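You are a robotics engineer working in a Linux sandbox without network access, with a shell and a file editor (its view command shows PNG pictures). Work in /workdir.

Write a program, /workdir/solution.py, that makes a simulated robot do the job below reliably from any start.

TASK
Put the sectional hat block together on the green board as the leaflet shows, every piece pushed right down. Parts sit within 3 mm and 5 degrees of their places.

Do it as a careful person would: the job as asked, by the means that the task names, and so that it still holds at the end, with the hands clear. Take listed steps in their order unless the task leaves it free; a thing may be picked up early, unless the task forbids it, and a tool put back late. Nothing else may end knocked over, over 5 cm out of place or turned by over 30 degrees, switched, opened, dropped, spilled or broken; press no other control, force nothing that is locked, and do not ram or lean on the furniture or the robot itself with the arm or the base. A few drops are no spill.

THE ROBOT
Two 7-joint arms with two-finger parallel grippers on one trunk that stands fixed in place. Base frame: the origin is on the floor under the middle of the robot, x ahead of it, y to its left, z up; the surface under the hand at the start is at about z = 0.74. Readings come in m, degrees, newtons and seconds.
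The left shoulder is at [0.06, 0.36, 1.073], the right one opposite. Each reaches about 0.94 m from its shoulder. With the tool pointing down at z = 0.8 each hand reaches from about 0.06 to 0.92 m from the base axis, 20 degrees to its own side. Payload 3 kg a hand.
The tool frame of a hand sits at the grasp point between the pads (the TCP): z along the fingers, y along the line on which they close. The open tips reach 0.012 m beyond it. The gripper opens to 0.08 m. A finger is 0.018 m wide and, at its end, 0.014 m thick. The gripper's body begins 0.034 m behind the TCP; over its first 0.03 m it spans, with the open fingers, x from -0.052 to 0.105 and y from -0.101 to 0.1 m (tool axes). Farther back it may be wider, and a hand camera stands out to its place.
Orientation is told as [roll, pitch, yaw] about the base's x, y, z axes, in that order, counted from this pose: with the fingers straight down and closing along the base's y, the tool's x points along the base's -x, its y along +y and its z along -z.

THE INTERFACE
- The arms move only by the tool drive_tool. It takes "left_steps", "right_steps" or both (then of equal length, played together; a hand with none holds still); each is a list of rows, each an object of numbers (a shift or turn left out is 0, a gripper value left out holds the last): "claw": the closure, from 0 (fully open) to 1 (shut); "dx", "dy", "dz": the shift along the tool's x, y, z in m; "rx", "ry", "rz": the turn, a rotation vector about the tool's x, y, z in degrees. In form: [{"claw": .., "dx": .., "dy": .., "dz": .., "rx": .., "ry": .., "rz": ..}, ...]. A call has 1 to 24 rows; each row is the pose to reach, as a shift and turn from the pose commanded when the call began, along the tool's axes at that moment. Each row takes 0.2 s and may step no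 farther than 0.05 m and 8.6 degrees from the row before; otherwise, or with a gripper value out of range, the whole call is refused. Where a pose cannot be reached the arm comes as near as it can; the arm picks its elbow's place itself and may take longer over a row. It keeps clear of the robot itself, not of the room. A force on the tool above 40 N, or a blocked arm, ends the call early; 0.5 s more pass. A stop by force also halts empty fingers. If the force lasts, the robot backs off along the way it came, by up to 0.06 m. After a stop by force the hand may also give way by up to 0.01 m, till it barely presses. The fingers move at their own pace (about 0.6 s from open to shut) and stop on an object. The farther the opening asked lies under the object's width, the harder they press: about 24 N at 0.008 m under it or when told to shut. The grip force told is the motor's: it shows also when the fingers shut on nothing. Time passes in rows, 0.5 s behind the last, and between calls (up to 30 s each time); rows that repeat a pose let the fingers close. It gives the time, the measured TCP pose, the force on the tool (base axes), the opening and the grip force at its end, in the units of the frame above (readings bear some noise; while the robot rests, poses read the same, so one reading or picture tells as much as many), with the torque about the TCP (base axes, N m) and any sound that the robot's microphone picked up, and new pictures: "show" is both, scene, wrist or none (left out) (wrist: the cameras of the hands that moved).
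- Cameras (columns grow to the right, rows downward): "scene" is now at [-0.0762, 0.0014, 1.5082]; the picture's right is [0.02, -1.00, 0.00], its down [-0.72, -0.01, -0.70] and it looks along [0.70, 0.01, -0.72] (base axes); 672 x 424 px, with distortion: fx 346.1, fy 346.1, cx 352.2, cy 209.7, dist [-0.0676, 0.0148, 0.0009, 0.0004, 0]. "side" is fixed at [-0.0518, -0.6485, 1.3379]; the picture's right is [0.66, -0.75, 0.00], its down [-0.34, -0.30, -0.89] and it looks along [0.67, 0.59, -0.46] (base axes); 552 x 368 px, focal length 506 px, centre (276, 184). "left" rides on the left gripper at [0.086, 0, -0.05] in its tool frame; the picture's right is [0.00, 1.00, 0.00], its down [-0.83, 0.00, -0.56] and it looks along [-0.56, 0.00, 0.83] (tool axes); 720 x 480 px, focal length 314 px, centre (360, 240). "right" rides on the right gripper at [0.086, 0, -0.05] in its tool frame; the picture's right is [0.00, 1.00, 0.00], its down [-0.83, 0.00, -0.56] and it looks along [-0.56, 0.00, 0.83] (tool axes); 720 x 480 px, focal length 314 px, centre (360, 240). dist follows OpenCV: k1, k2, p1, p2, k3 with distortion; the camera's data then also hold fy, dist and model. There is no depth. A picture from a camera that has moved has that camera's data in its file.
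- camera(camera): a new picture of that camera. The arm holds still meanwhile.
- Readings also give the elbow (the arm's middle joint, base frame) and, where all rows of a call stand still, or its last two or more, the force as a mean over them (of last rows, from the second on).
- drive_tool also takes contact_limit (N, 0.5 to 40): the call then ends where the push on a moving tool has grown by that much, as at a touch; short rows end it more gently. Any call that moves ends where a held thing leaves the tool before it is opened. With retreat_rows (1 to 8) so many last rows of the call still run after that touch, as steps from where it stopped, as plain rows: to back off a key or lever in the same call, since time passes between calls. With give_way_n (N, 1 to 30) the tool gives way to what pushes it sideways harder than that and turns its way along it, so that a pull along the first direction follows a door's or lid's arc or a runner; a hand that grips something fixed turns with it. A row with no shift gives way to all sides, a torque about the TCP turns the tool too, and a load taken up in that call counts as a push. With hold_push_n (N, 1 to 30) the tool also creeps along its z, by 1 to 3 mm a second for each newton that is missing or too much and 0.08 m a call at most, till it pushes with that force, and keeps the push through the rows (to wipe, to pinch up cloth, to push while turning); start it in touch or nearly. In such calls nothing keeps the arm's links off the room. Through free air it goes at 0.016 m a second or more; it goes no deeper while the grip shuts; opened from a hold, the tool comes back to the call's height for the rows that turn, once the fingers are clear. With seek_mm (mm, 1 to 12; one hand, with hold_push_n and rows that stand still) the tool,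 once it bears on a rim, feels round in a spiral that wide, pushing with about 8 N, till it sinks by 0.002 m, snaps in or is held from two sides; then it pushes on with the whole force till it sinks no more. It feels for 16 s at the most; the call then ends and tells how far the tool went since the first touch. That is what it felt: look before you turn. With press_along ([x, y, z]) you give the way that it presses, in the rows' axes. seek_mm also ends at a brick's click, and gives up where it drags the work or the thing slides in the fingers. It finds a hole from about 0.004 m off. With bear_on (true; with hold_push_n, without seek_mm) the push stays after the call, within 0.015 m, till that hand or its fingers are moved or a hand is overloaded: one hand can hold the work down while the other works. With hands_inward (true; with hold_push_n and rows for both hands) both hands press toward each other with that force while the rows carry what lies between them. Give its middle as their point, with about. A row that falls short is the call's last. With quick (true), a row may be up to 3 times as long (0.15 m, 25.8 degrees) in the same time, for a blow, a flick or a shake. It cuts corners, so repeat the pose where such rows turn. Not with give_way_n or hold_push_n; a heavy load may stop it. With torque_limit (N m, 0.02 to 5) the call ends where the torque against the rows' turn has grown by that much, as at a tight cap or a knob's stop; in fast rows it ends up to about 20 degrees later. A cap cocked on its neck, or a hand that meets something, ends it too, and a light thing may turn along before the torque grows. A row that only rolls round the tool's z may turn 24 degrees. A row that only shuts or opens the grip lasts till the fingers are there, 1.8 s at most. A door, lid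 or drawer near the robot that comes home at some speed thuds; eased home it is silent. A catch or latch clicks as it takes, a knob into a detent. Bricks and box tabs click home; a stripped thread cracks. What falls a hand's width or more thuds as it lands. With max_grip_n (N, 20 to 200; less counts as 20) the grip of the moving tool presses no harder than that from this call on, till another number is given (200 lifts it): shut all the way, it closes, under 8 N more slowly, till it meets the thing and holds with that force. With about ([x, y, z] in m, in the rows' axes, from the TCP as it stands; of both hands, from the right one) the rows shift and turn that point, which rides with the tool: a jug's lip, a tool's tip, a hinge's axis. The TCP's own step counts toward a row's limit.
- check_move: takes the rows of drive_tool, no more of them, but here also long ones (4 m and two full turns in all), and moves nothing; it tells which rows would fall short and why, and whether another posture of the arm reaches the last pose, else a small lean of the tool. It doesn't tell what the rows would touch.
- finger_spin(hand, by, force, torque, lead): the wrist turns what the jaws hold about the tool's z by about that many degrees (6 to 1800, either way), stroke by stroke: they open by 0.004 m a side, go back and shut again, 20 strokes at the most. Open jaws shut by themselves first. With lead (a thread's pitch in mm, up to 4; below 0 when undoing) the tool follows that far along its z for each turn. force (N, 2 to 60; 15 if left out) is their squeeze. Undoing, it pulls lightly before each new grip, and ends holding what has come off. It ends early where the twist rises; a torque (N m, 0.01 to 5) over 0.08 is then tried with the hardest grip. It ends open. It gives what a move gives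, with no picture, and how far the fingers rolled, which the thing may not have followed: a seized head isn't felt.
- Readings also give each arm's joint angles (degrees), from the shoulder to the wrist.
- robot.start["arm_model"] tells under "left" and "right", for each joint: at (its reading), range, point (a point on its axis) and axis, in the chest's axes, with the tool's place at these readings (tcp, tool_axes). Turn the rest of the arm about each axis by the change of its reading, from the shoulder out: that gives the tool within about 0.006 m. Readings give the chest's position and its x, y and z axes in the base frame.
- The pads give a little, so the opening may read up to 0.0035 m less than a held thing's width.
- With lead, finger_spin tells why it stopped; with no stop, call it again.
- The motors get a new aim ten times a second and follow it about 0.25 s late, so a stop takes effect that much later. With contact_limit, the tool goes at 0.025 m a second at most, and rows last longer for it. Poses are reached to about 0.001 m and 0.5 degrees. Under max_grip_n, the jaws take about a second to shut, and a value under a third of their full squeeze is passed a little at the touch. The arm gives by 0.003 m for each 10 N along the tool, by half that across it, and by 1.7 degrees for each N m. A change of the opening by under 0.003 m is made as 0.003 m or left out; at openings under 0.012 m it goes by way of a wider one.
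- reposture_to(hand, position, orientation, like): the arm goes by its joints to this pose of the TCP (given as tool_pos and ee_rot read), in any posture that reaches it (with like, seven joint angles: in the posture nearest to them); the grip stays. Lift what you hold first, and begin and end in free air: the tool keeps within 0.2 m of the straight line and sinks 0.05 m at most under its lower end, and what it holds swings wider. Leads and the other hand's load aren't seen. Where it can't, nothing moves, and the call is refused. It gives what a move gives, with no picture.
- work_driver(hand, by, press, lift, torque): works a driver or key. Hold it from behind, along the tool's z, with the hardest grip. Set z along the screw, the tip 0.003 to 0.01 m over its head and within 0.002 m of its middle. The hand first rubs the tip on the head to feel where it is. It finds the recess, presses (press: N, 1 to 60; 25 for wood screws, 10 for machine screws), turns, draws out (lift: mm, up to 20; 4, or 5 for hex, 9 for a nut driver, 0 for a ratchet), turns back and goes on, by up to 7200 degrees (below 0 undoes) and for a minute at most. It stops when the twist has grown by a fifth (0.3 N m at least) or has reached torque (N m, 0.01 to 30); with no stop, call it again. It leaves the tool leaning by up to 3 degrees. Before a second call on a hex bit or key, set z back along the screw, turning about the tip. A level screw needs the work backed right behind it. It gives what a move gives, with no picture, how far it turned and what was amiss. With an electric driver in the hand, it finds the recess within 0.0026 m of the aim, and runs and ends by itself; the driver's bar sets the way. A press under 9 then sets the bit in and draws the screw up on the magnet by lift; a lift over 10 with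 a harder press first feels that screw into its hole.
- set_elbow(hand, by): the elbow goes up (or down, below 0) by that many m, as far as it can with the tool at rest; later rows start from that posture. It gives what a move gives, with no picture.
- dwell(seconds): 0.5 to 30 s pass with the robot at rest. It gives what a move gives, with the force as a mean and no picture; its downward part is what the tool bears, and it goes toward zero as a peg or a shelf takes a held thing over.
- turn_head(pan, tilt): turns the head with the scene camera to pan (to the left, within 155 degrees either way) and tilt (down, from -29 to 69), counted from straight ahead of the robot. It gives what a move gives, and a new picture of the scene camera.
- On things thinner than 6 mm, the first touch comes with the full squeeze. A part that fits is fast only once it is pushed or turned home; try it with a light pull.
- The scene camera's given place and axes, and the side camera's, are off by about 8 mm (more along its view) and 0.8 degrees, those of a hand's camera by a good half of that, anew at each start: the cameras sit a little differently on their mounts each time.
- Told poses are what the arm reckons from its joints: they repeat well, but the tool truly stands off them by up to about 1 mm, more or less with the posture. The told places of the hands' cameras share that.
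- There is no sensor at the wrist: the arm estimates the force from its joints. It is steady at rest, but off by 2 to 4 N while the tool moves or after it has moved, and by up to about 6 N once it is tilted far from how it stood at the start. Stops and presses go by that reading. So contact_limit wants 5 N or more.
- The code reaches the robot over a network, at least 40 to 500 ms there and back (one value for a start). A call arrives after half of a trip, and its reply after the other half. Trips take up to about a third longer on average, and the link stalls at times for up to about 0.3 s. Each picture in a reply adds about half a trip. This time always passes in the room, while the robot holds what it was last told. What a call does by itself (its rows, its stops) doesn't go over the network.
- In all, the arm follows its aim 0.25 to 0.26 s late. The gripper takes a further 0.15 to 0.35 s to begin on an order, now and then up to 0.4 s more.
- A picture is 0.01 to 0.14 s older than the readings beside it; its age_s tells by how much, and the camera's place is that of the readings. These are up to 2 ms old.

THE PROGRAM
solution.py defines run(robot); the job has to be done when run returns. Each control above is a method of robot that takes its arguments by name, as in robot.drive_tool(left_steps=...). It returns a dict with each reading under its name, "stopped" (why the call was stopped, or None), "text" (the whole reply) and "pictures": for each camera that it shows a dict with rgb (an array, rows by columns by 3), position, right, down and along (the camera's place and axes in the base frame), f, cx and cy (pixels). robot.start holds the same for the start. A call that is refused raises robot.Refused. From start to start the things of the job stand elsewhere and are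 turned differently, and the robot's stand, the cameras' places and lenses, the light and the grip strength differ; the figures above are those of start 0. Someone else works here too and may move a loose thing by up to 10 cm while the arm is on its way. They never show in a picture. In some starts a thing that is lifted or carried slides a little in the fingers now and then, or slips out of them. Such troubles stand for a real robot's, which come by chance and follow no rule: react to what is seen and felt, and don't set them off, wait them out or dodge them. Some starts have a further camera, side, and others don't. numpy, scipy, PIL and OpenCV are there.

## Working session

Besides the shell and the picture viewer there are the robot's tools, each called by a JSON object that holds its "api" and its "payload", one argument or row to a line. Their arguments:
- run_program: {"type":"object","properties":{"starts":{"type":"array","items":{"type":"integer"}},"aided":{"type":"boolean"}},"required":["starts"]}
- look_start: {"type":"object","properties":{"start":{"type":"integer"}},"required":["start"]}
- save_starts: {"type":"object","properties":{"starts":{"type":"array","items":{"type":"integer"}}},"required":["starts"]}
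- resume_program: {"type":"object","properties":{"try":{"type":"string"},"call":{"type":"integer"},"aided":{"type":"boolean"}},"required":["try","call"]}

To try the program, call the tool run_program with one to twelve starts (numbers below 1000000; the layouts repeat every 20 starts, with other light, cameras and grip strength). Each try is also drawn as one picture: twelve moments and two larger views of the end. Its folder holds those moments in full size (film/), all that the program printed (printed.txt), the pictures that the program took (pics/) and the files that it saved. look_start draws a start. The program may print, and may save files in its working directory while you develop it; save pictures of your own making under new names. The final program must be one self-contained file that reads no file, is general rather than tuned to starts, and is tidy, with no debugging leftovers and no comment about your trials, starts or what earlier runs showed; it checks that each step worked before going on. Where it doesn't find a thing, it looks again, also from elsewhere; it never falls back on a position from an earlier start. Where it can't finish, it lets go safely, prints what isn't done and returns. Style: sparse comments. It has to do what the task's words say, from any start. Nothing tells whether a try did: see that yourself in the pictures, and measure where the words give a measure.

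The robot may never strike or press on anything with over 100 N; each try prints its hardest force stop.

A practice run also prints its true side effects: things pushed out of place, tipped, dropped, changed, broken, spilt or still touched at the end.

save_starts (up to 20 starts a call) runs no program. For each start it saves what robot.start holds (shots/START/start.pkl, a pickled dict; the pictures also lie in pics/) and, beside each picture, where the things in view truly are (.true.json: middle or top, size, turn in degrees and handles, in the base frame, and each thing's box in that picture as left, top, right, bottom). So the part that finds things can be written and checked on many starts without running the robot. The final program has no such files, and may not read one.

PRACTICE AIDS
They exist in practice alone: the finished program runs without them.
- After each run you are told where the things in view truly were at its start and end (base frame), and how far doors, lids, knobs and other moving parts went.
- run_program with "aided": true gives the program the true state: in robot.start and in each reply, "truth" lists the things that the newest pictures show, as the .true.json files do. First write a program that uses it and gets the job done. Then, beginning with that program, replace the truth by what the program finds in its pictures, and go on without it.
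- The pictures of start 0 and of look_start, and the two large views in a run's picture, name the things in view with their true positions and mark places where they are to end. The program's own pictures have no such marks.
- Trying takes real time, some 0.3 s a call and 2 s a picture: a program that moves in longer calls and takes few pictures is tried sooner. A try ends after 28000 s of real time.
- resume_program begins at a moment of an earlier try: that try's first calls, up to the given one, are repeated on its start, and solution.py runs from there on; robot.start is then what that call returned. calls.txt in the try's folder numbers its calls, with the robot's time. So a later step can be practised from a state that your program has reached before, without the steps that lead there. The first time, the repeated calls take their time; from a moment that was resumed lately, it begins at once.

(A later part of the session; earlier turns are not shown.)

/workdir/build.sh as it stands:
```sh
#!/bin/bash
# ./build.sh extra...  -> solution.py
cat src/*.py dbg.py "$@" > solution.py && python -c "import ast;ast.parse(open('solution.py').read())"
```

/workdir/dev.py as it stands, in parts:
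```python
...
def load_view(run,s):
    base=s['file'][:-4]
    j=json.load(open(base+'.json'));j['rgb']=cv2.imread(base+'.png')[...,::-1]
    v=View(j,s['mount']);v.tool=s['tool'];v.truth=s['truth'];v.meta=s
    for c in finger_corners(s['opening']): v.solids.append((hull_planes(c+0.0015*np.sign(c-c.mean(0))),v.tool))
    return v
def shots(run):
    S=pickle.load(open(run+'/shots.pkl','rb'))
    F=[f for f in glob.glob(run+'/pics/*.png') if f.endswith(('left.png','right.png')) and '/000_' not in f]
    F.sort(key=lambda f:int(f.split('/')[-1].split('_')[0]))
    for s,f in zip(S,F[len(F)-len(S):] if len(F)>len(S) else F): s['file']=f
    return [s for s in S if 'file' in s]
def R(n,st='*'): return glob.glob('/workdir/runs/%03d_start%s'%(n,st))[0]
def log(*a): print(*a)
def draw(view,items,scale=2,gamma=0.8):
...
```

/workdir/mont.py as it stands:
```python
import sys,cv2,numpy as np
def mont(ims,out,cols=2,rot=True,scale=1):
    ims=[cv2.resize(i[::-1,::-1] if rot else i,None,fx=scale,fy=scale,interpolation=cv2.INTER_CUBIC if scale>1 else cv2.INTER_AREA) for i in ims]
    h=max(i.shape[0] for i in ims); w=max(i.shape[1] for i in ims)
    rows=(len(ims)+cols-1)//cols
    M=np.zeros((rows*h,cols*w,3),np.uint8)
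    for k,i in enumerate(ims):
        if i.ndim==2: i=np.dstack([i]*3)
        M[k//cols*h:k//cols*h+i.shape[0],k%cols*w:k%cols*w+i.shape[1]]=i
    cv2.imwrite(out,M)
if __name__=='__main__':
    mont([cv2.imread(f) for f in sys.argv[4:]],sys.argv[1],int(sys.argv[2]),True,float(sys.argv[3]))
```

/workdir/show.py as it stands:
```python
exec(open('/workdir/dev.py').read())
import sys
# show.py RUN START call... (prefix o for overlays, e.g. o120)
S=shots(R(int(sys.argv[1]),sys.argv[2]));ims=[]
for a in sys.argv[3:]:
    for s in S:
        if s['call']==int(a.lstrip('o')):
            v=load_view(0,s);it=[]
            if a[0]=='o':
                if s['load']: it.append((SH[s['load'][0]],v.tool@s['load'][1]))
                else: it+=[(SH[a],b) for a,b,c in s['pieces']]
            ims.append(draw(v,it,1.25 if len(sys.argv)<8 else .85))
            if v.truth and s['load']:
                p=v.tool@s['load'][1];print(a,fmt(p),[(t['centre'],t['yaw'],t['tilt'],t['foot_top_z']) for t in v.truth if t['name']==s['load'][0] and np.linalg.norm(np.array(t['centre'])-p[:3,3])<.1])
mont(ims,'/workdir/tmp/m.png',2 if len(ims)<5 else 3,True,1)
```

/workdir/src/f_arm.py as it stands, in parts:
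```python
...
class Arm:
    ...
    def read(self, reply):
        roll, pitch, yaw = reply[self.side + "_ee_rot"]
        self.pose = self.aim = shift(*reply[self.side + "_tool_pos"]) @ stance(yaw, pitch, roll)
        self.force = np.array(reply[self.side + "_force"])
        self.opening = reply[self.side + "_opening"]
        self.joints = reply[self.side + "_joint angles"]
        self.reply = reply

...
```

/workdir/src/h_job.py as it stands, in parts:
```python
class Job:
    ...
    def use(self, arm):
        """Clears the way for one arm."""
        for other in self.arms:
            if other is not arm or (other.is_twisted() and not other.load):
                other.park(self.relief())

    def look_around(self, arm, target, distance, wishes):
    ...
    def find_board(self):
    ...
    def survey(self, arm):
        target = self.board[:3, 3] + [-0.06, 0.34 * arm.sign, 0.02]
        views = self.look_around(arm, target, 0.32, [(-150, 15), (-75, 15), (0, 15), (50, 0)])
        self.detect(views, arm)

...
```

View /workdir/tmp/m.png

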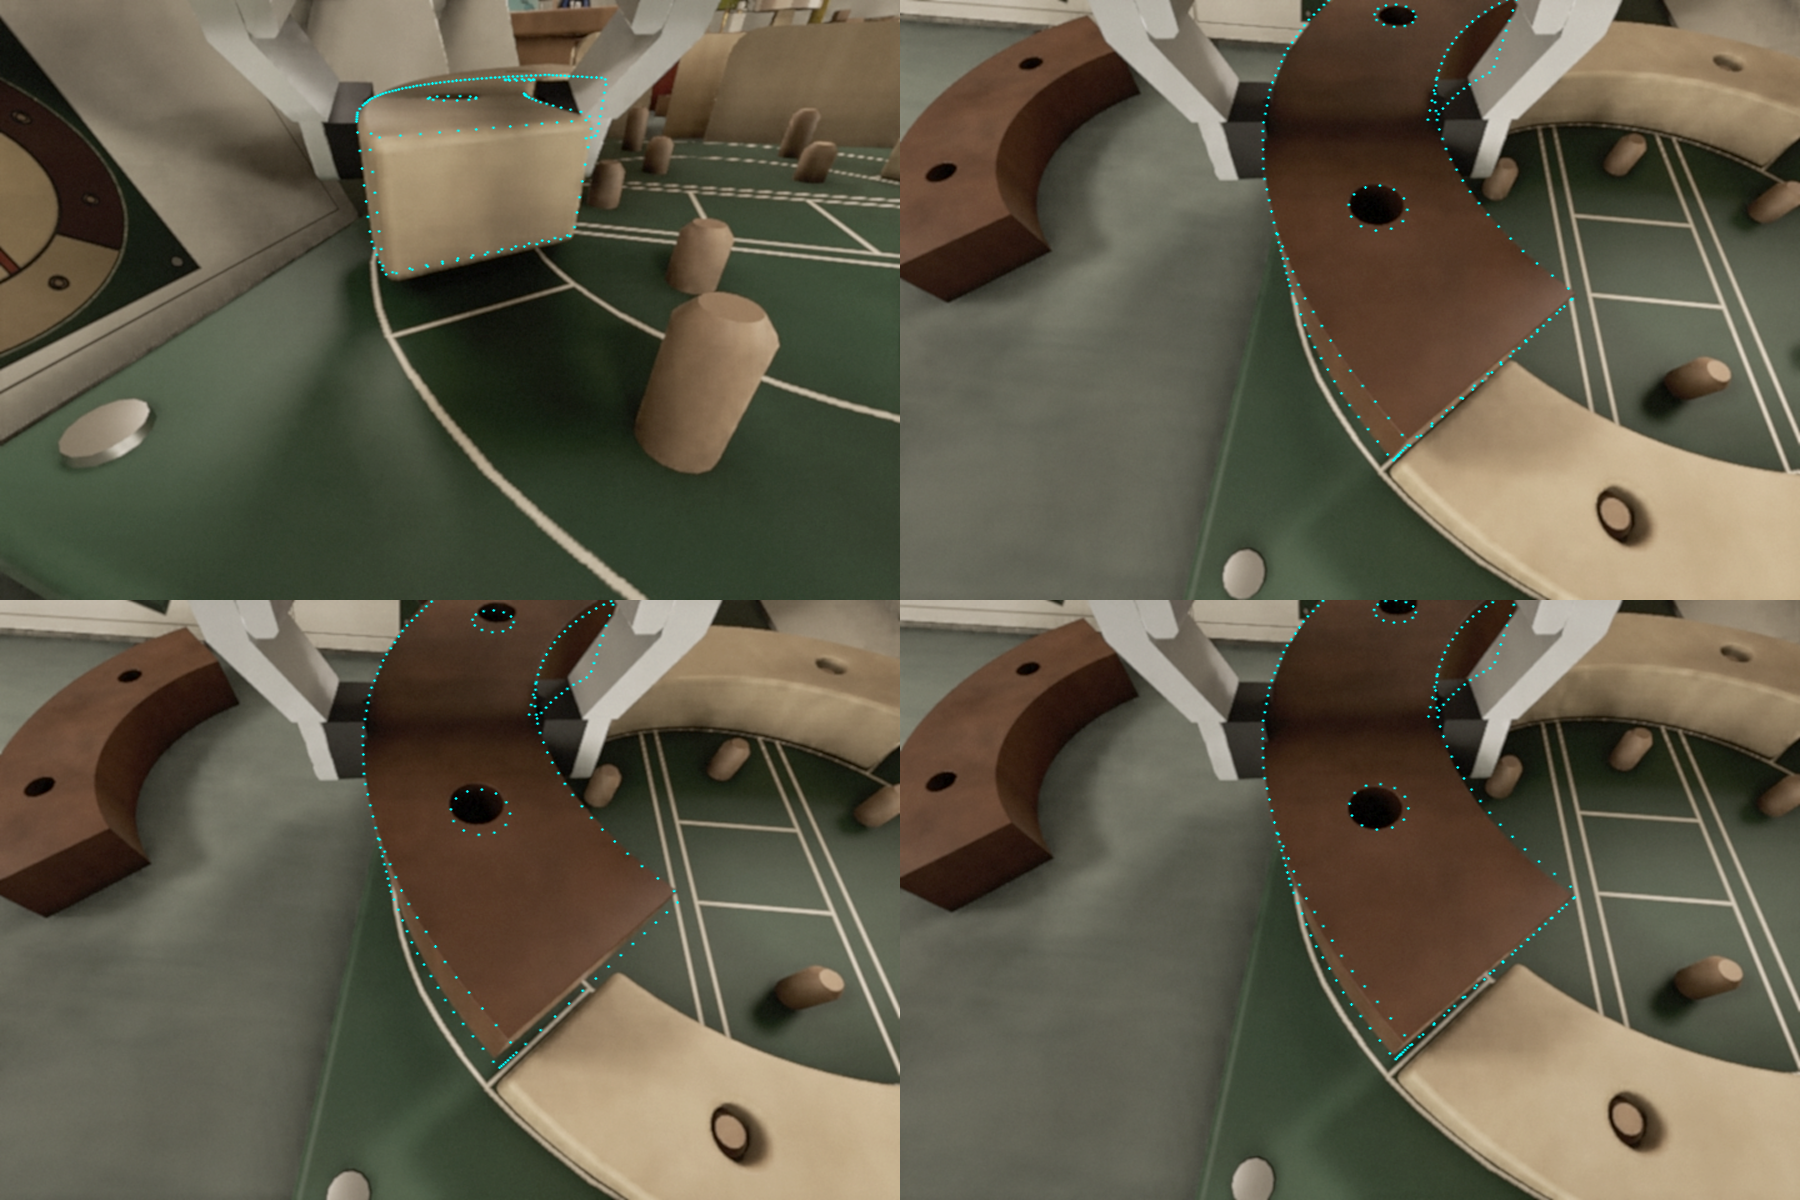

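```bash
cd /workdir; grep -v "short:" runs/014_start5/printed.txt | cut -c1-170 | sed -n '9,32p'; grep -v "short:" runs/014_start6/printed.txt | cut -c1-140 | grep -A12 -E "wedge|TROUBLE" | head -50
```

```text
[63]   press [0 0] 0.1 F [-3.3, 1.1, 9.1] open 0.0 t 115
[66]   truth [-0.6, 0.3, -0.0, 0.0, 0.0, 0.2] 0
[66] == long brim piece seat 0 left cost 4.5 G [3.0, 44.0, 19.0] yaw -70 pitch -24 from (590.0 280.0 740.0) yaw 90.0 til
[71]   pre [-0.2, -0.8, -0.4, 0.0, 0.0, -0.1] 0.51
[74]    stop: stopped in row 6 (left hand): the force on the tool changed by as much as was asked; the commanded pose now lies on the row's line, as far along as th
[74]    go failed: at [548.0, 281.0, 776.0] [20.0, -24.0, -1.0] goal [547.0, 283.0, 758.0] [20.0, -24.0, 0.0] strain 0.0 0.0 [48.7, 35.0, -40.3, 144.5, -31.6, -15.0, 70.1
[74] TROUBLE the left hand did not get through: stopped in row 6 (left hand): the force on the tool changed by as much as was asked; the commanded pose now lies on the ro
[105] == long brim piece seat 0 left cost 6.0 G [6.0, 34.0, 23.0] yaw -75 pitch -18 from (535.0 272.0 740.0) yaw 87.0 til
[110]   pre [-0.3, -1.4, -0.6, 0.0, 0.0, -0.5] 0.8
[115]   shut [-0.2, -1.5, 0.3, 0.6, 0.3, -0.3] 0.59 0.0409
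[120]   held [-3.6, 2.9, 0.7, -0.5, -1.7, -2.7] 0.46 0.0409
[120]   board [-0.1, -0.2, -0.1, 0.2, -0.1, 0.1] 0.87
[122]   held [-1.4, -1.2, 0.7, -0.3, 0.4, -2.3] 0.45 0.0409
[122]   board [-0.2, -0.1, 0.1, 0.2, -0.1, 0.1] 0.87
[124]   down early 17.3 [-0.1, 0.0, 20.9, -0.2, -0.1, -0.2] F [-3.4, 0.1, 6.4] open 40.9 t 218
[126]   held [0.9, 0.4, 0.4, -0.8, 0.5, 0.9] 0.49 0.0409
[126]   board [0.0, -0.1, -0.1, 0.2, -0.0, 0.0] 0.87
[128]   down early 16.2 [-0.0, 0.1, 20.4, -0.1, 0.4, 0.2] F [-6.0, 2.9, 13.5] open 40.9 t 221
[130]   held [0.6, -0.1, 0.7, -1.3, 0.5, 0.6] 0.45 0.0409
[130]   board [-0.1, -0.1, 0.1, 0.2, -0.1, 0.0] 0.87
[132]   down early 10.7 [-0.8, 0.5, 7.1, 0.0, -0.1, 0.1] F [-6.8, 2.6, 8.2] open 40.9 t 225
[138]    stop: stopped in row 6 (left hand): the force on the tool changed by as much as was asked; the commanded pose now lies on the row's line, as far along as th
[138]   press [30  0] 17.9 F [-0.3, 0.8, 3.2] open 0.0 t 235
[139]   push 17.2 F [-3.3, 5.2, 24.3] open 0.0 t 238
[75] TROUBLE the left hand did not get through: stopped in row 6 (left hand): the force on the tool changed by as much as was asked; the com
[105] == long brim piece seat 0 left cost 8.6 G [6.0, 35.0, 28.0] yaw -75 pitch -24 from (602.0 251.0 740.0) yaw 89.0 til
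[110]   pre [0.4, -2.2, -0.7, -0.0, 0.0, 0.6] 0.79
[115]   shut [1.2, -1.2, 0.1, -0.2, -0.3, 1.0] 0.68 0.0407
[120]   held [-0.6, -0.9, 1.8, -3.0, 0.3, -0.8] 0.73 0.0407
[120]   board [-0.1, -0.5, -0.1, 0.1, -0.1, 0.0] 0.83
[122]   held [-0.2, -1.0, 1.6, -2.9, -0.5, -0.4] 0.78 0.0407
[122]   board [0.1, -0.7, -0.5, 0.1, -0.1, -0.0] 0.83
[124]   held [-0.0, -0.1, 0.3, -0.5, -0.2, -0.1] 0.76 0.0406
[124]   board [-0.0, -0.0, 0.0, 0.2, -0.1, -0.1] 0.84
[126]   down early 1.8 [-0.9, -1.0, 2.4, 0.1, -0.1, -0.0] F [-0.6, -6.4, 4.1] open 40.6 t 218
[131]   press [30  0] 1.3 F [2.4, 0.3, 7.0] open 0.0 t 227
[134]   truth [-2.0, 0.1, -0.0, 0.0, 0.0, -0.1] 0
--
[293] == crown wedge seat 0 right cost 2.2 G [0.0, 0.0, 77.0] yaw 180 pitch 0 from (618.0 -427.0 740.0) yaw -82.0 t
[298]   pre [-1.3, -1.3, -0.9, 0.0, 0.1, -0.5] 0.89
[303]   shut [-0.2, -0.4, -0.0, 0.3, 0.0, 0.5] 0.86 0.0452
[307]   held [-0.2, 0.1, -6.4, -0.1, 0.1, -0.5] 0.87 0.0452
[307]   board [0.6, -0.8, -1.3, 0.1, 0.0, 0.1] 0.61
[309]   held [0.0, -0.0, 0.0, -0.0, -0.0, 0.1] 0.89 0.0452
[309]   board [0.6, -0.6, -0.8, 0.1, 0.0, 0.2] 0.62
[311]   down early 5.9 [-0.4, 0.3, 6.4, 0.1, -0.0, -0.1] F [0.7, 1.4, 2.1] open 45.2 t 504
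[316]   press [0 0] 1.4 F [-1.0, -0.4, 9.6] open 0.0 t 510
[319]   truth [1.1, 1.9, 0.1, 0.0, 0.0, 0.5] 0
[319] == sizing slip seat 90 right cost 2.4 G [0.0, 0.0, 76.0] yaw 90 pitch 0 from (566.0 -324.0 745.0) yaw -95.0 t
[324]   pre [-1.0, 0.2, -0.2, -0.0, 0.1, -0.6] 0.96
[329]   shut [-0.4, -0.2, -0.0, -0.2, -0.6, -0.0] 0.83 0.0052
```

```bash
cd /workdir; python show.py 14 5 o69 o71 o115 o120
```

```text
o120 (678.8 -80.1 778.8) yaw -0.2 tilt 0.0 -0.2 [([0.678, -0.078, 0.791], -90.0, 1, [0.778, 0.804])]
```

View /workdir/tmp/m.png

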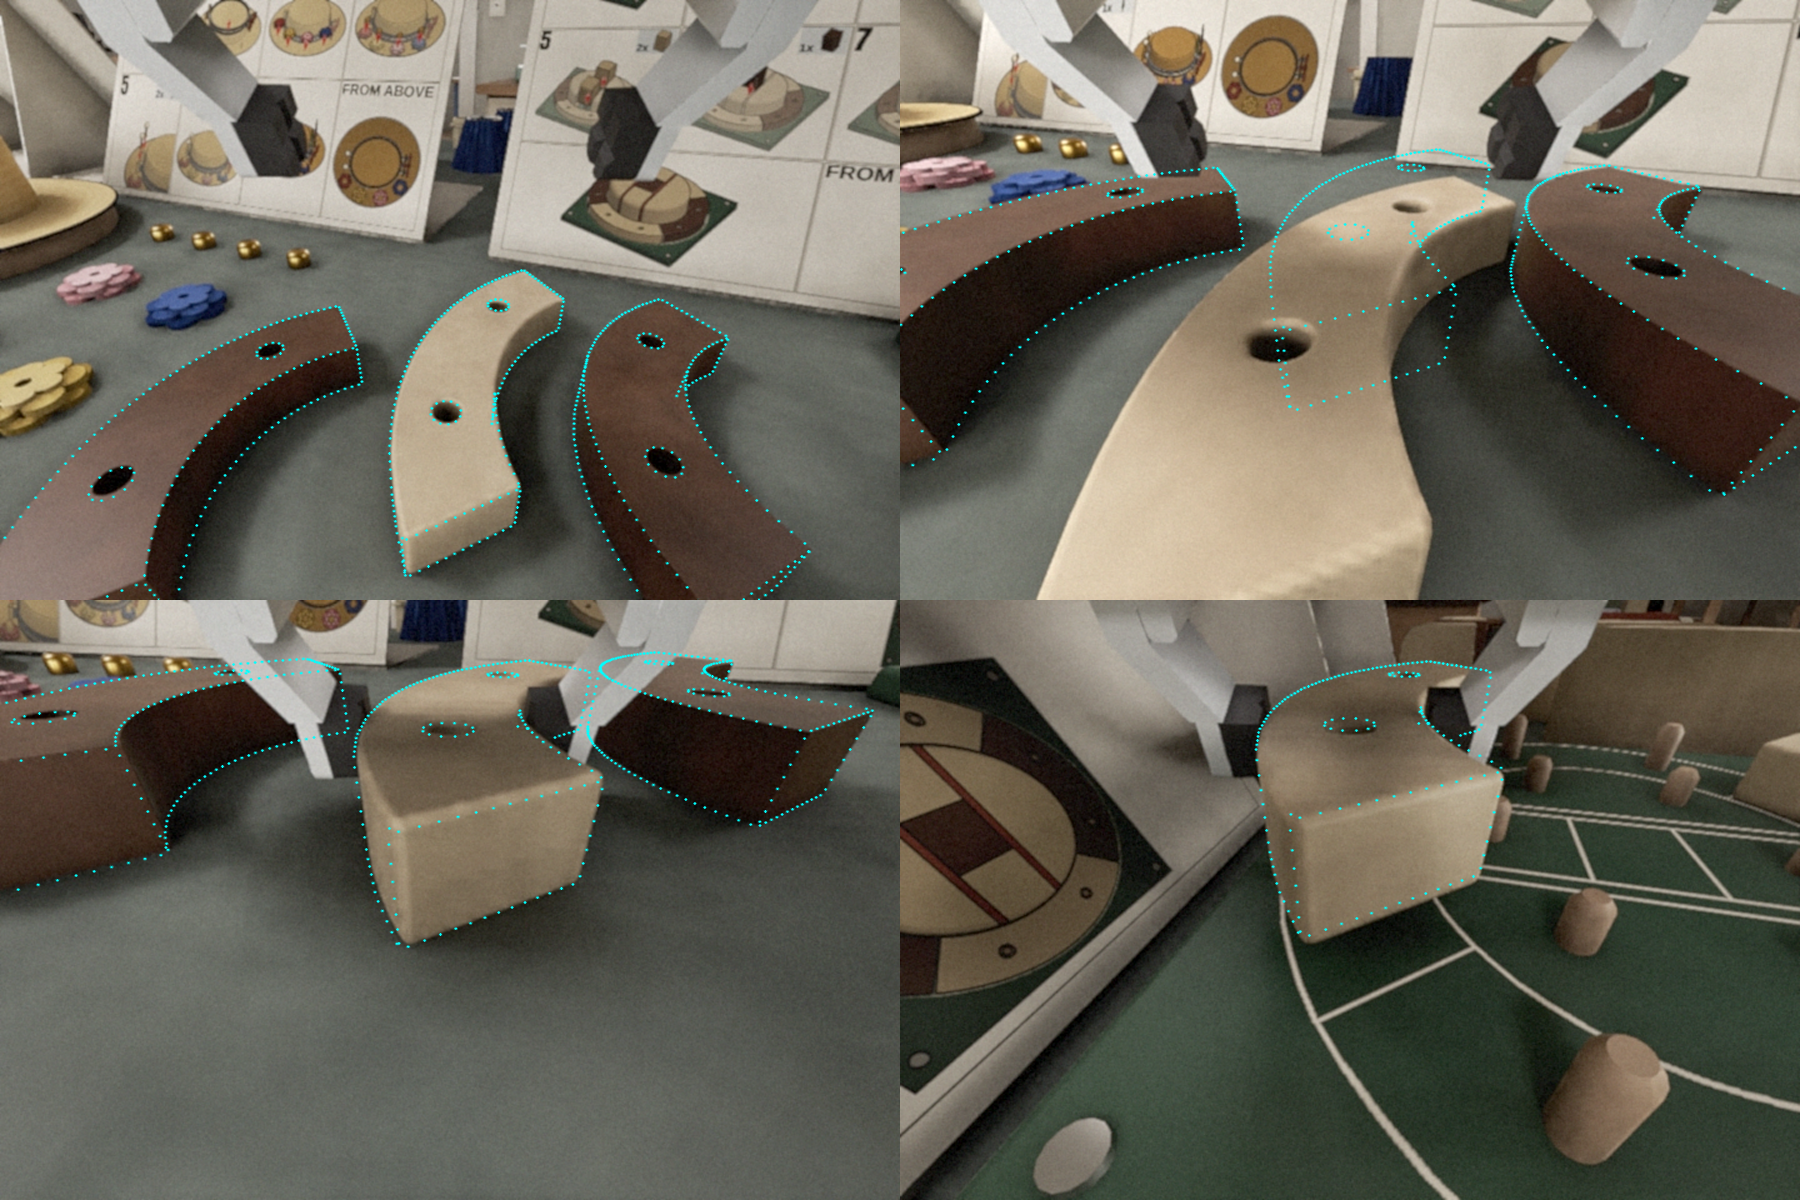

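```bash
cd /workdir; python show.py 14 6 o355 o358 o360 o362 o367 o377
```

```text
o358 (642.2 43.8 843.7) yaw -90.6 tilt -0.0 0.3 [([0.641, 0.096, 0.795], 90.0, 0, [0.758, 0.833]), ([0.642, 0.043, 0.881], -90.0, 0, [0.843, 0.919])]
o360 (642.9 44.6 843.5) yaw -90.5 tilt 0.0 0.3 [([0.641, 0.096, 0.795], 90.0, 0, [0.758, 0.833]), ([0.643, 0.044, 0.877], -90.0, 1, [0.839, 0.916])]
o362 (642.5 43.7 842.8) yaw -90.3 tilt -0.2 0.1 [([0.641, 0.096, 0.795], 90.0, 0, [0.758, 0.833]), ([0.645, 0.044, 0.877], -90.0, 3, [0.837, 0.918])]
o367 (642.9 42.9 843.4) yaw -90.6 tilt 0.2 -20.0 [([0.641, 0.096, 0.795], 90.0, 0, [0.758, 0.833]), ([0.645, 0.054, 0.875], -91.0, 20, [0.838, 0.911])]
o377 (640.0 43.8 842.6) yaw -90.4 tilt 0.8 0.1 [([0.641, 0.097, 0.795], 90.0, 0, [0.758, 0.833]), ([0.641, 0.044, 0.871], -90.0, 0, [0.833, 0.909])]
```

View /workdir/tmp/m.png

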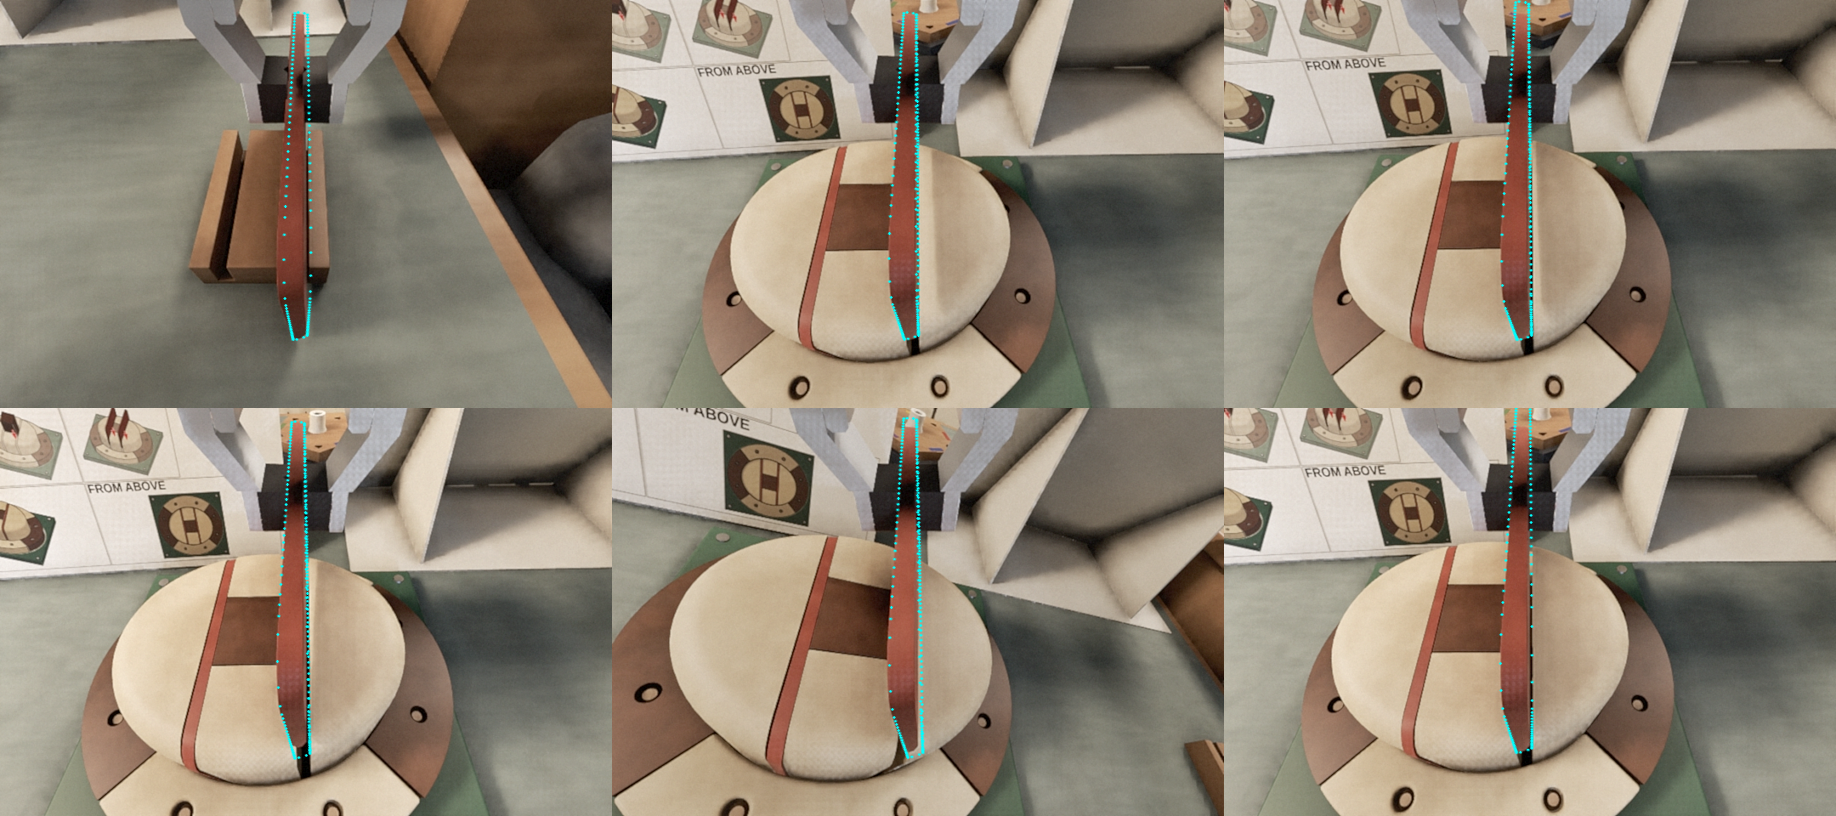

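```bash
cd /workdir
cat > t7.py <<'E'
exec(open('dev.py').read())
# crops of close-ups, for model checks
import sys
S=shots(R(14,sys.argv[1]));ims=[]
for s in S:
    if s['call'] in map(int,sys.argv[2:]):
        v=load_view(0,s);ims.append(draw(v,[],2.5)[400:1200,500:1400])
mont(ims,'tmp/m.png',2,True)
E
python - <<'E'
exec(open('/workdir/dev.py').read())
for st_ in '13':
  print([(s['call'],s['tag'][:4],s['load'] and s['load'][0][:10]) for s in shots(R(14,st_))])
E
python t7.py 3 53 57 
```

```text
[(7, 'find', None), (9, 'find', None), (11, 'find', None), (13, 'find', None), (15, 'surv', None), (17, 'surv', None), (19, 'surv', None), (21, 'surv', None), (24, 'find', None), (26, 'find', None), (28, 'find', None), (31, 'find', None), (33, 'surv', None), (35, 'surv', None), (37, 'surv', None), (39, 'surv', None), (43, 'pick', None), (45, 'pick', None), (50, 'pick', None), (54, 'refi', 'long brim '), (64, 'insp', None), (67, 'pick', None), (69, 'pick', None), (74, 'pick', None), (78, 'refi', 'long brim '), (88, 'insp', None), (90, 'pick', None), (92, 'pick', None), (97, 'pick', None), (102, 'refi', 'short brim'), (112, 'insp', None), (115, 'pick', None), (117, 'pick', None), (122, 'pick', None), (126, 'refi', 'short brim'), (136, 'insp', None), (140, 'pick', None), (142, 'pick', None), (147, 'pick', None), (151, 'refi', 'crown end '), (161, 'insp', None), (166, 'pick', None), (168, 'pick', None), (173, 'pick', None), (176, 'refi', 'crown end '), (186, 'insp', None), (188, 'pick', None), (190, 'pick', None), (195, 'pick', None), (201, 'refi', 'crown side'), (211, 'insp', None), (215, 'pick', None), (217, 'pick', None), (222, 'pick', None), (227, 'refi', 'crown side'), (237, 'insp', None), (239, 'pick', None), (241, 'pick', None), (246, 'pick', None), (249, 'refi', 'crown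 wedg'), (259, 'insp', None), (261, 'pick', None), (263, 'pick', None), (268, 'pick', None), (272, 'refi', 'sizing sli'), (284, 'insp', None), (287, 'pick', None), (289, 'pick', None), (294, 'pick', None), (297, 'refi', 'sizing sli'), (309, 'insp', None)]
[(7, 'find', None), (9, 'find', None), (11, 'find', None), (14, 'find', None), (16, 'surv', None), (18, 'surv', None), (20, 'surv', None), (22, 'surv', None), (25, 'find', None), (27, 'find', None), (29, 'find', None), (32, 'find', None), (34, 'surv', None), (36, 'surv', None), (38, 'surv', None), (40, 'surv', None), (44, 'pick', None), (46, 'pick', None), (51, 'pick', None), (55, 'refi', 'long brim '), (65, 'insp', None), (68, 'pick', None), (70, 'pick', None), (75, 'pick', None), (80, 'refi', 'long brim '), (82, 'refi', 'long brim '), (93, 'insp', None), (95, 'pick', None), (97, 'pick', None), (102, 'pick', None), (106, 'refi', 'short brim'), (110, 'refi', 'short brim'), (120, 'insp', None), (122, 'pick', None), (124, 'pick', None), (129, 'pick', None), (133, 'refi', 'short brim'), (144, 'insp', None), (146, 'pick', None), (148, 'pick', None), (153, 'pick', None), (157, 'refi', 'crown end '), (167, 'insp', None), (171, 'pick', None), (173, 'pick', None), (178, 'pick', None), (181, 'refi', 'crown end '), (185, 'refi', 'crown end '), (187, 'refi', 'crown end '), (197, 'insp', None), (199, 'pick', None), (201, 'pick', None), (206, 'pick', None), (211, 'refi', 'crown side'), (221, 'insp', None), (223, 'pick', None), (225, 'pick', None), (230, 'pick', None), (234, 'refi', 'crown side'), (244, 'insp', None), (246, 'pick', None), (248, 'pick', None), (253, 'pick', None), (258, 'refi', 'crown wedg'), (268, 'insp', None), (271, 'pick', None), (273, 'pick', None), (278, 'pick', None), (282, 'refi', 'sizing sli'), (294, 'insp',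 None), (297, 'pick', None), (299, 'pick', None), (304, 'pick', None), (307, 'refi', 'sizing sli'), (319, 'insp', None)]Traceback (most recent call last):
  File "/workdir/t7.py", line 8, in <module>
    mont(ims,'tmp/m.png',2,True)
    ~~~~^^^^^^^^^^^^^^^^^^^^^^^^
  File "/workdir/mont.py", line 4, in mont
    h=max(i.shape[0] for i in ims); w=max(i.shape[1] for i in ims)
ValueError: max() iterable argument is empty
```

```bash
cd /workdir; python show.py 14 6 $(python - <<'E'
exec(open('/workdir/dev.py').read())
print(*[s['call'] for s in shots(R(14,6)) if s['tag']=='survey'][:8])
E
)
```

```text
(no output)
```

View /workdir/tmp/m.png

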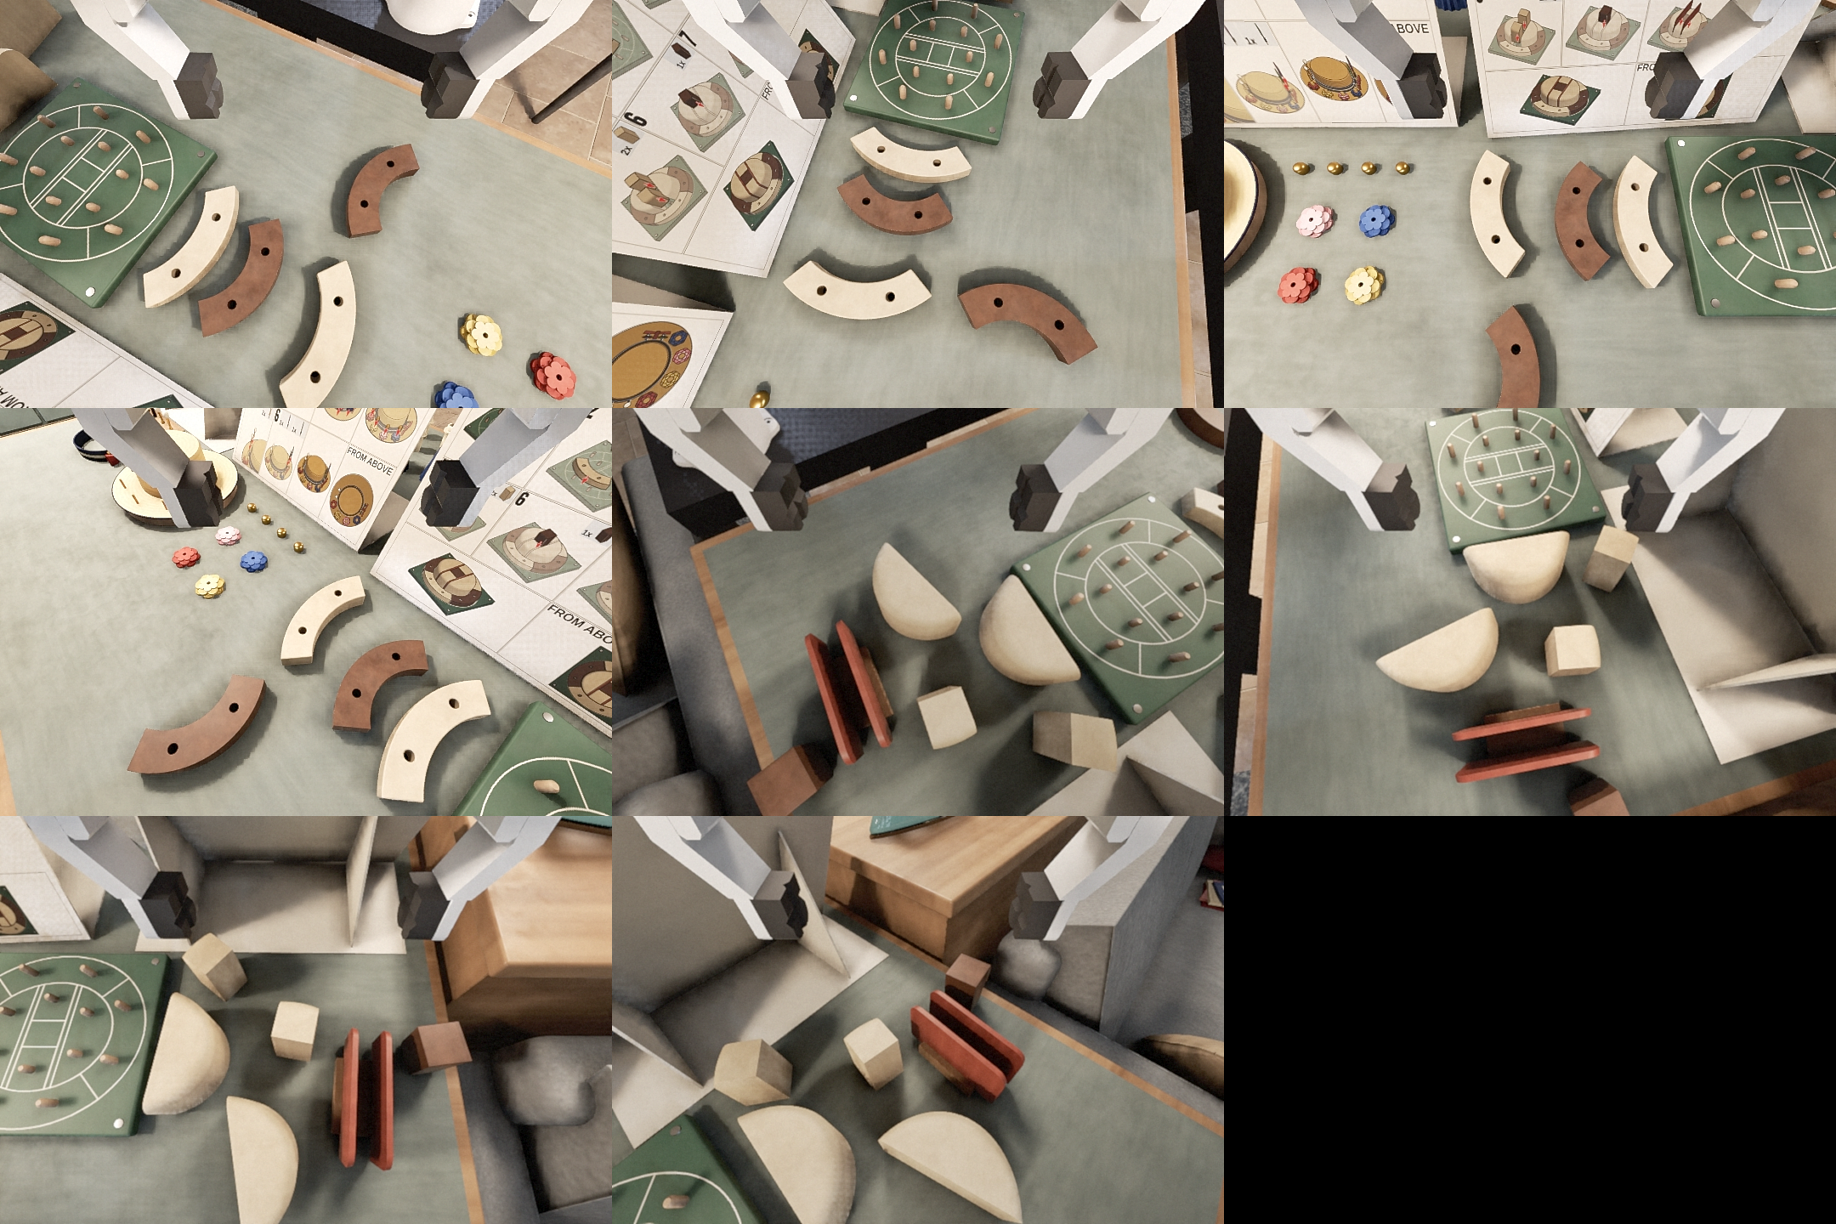

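```bash
cd /workdir; python - <<'E'
s=open('src/h_job.py').read()
s=s.replace('''        target = self.board[:3, 3] + [-0.06, 0.34 * arm.sign, 0.02]
        views = self.look_around(arm, target, 0.32, [(-150, 15), (-75, 15), (0, 15), (50, 0)])
''','''        views = []
        for aside, wishes in ((0.28, [(-150, 15), (-75, 15), (0, 15)]), (0.44, [(45, 5), (-30, 20), (-105, 15)])):
            views += self.look_around(arm, self.board[:3, 3] + [-0.05, aside * arm.sign, 0.03], 0.32, wishes)
''')
open('src/h_job.py','w').write(s)
open('aid_survey.py','w').write('''
def build(self): self.find_board();self.use(None)
Job.build=build
''')
E
./build.sh aid.py aid_survey.py
```

```text
(no output)
```

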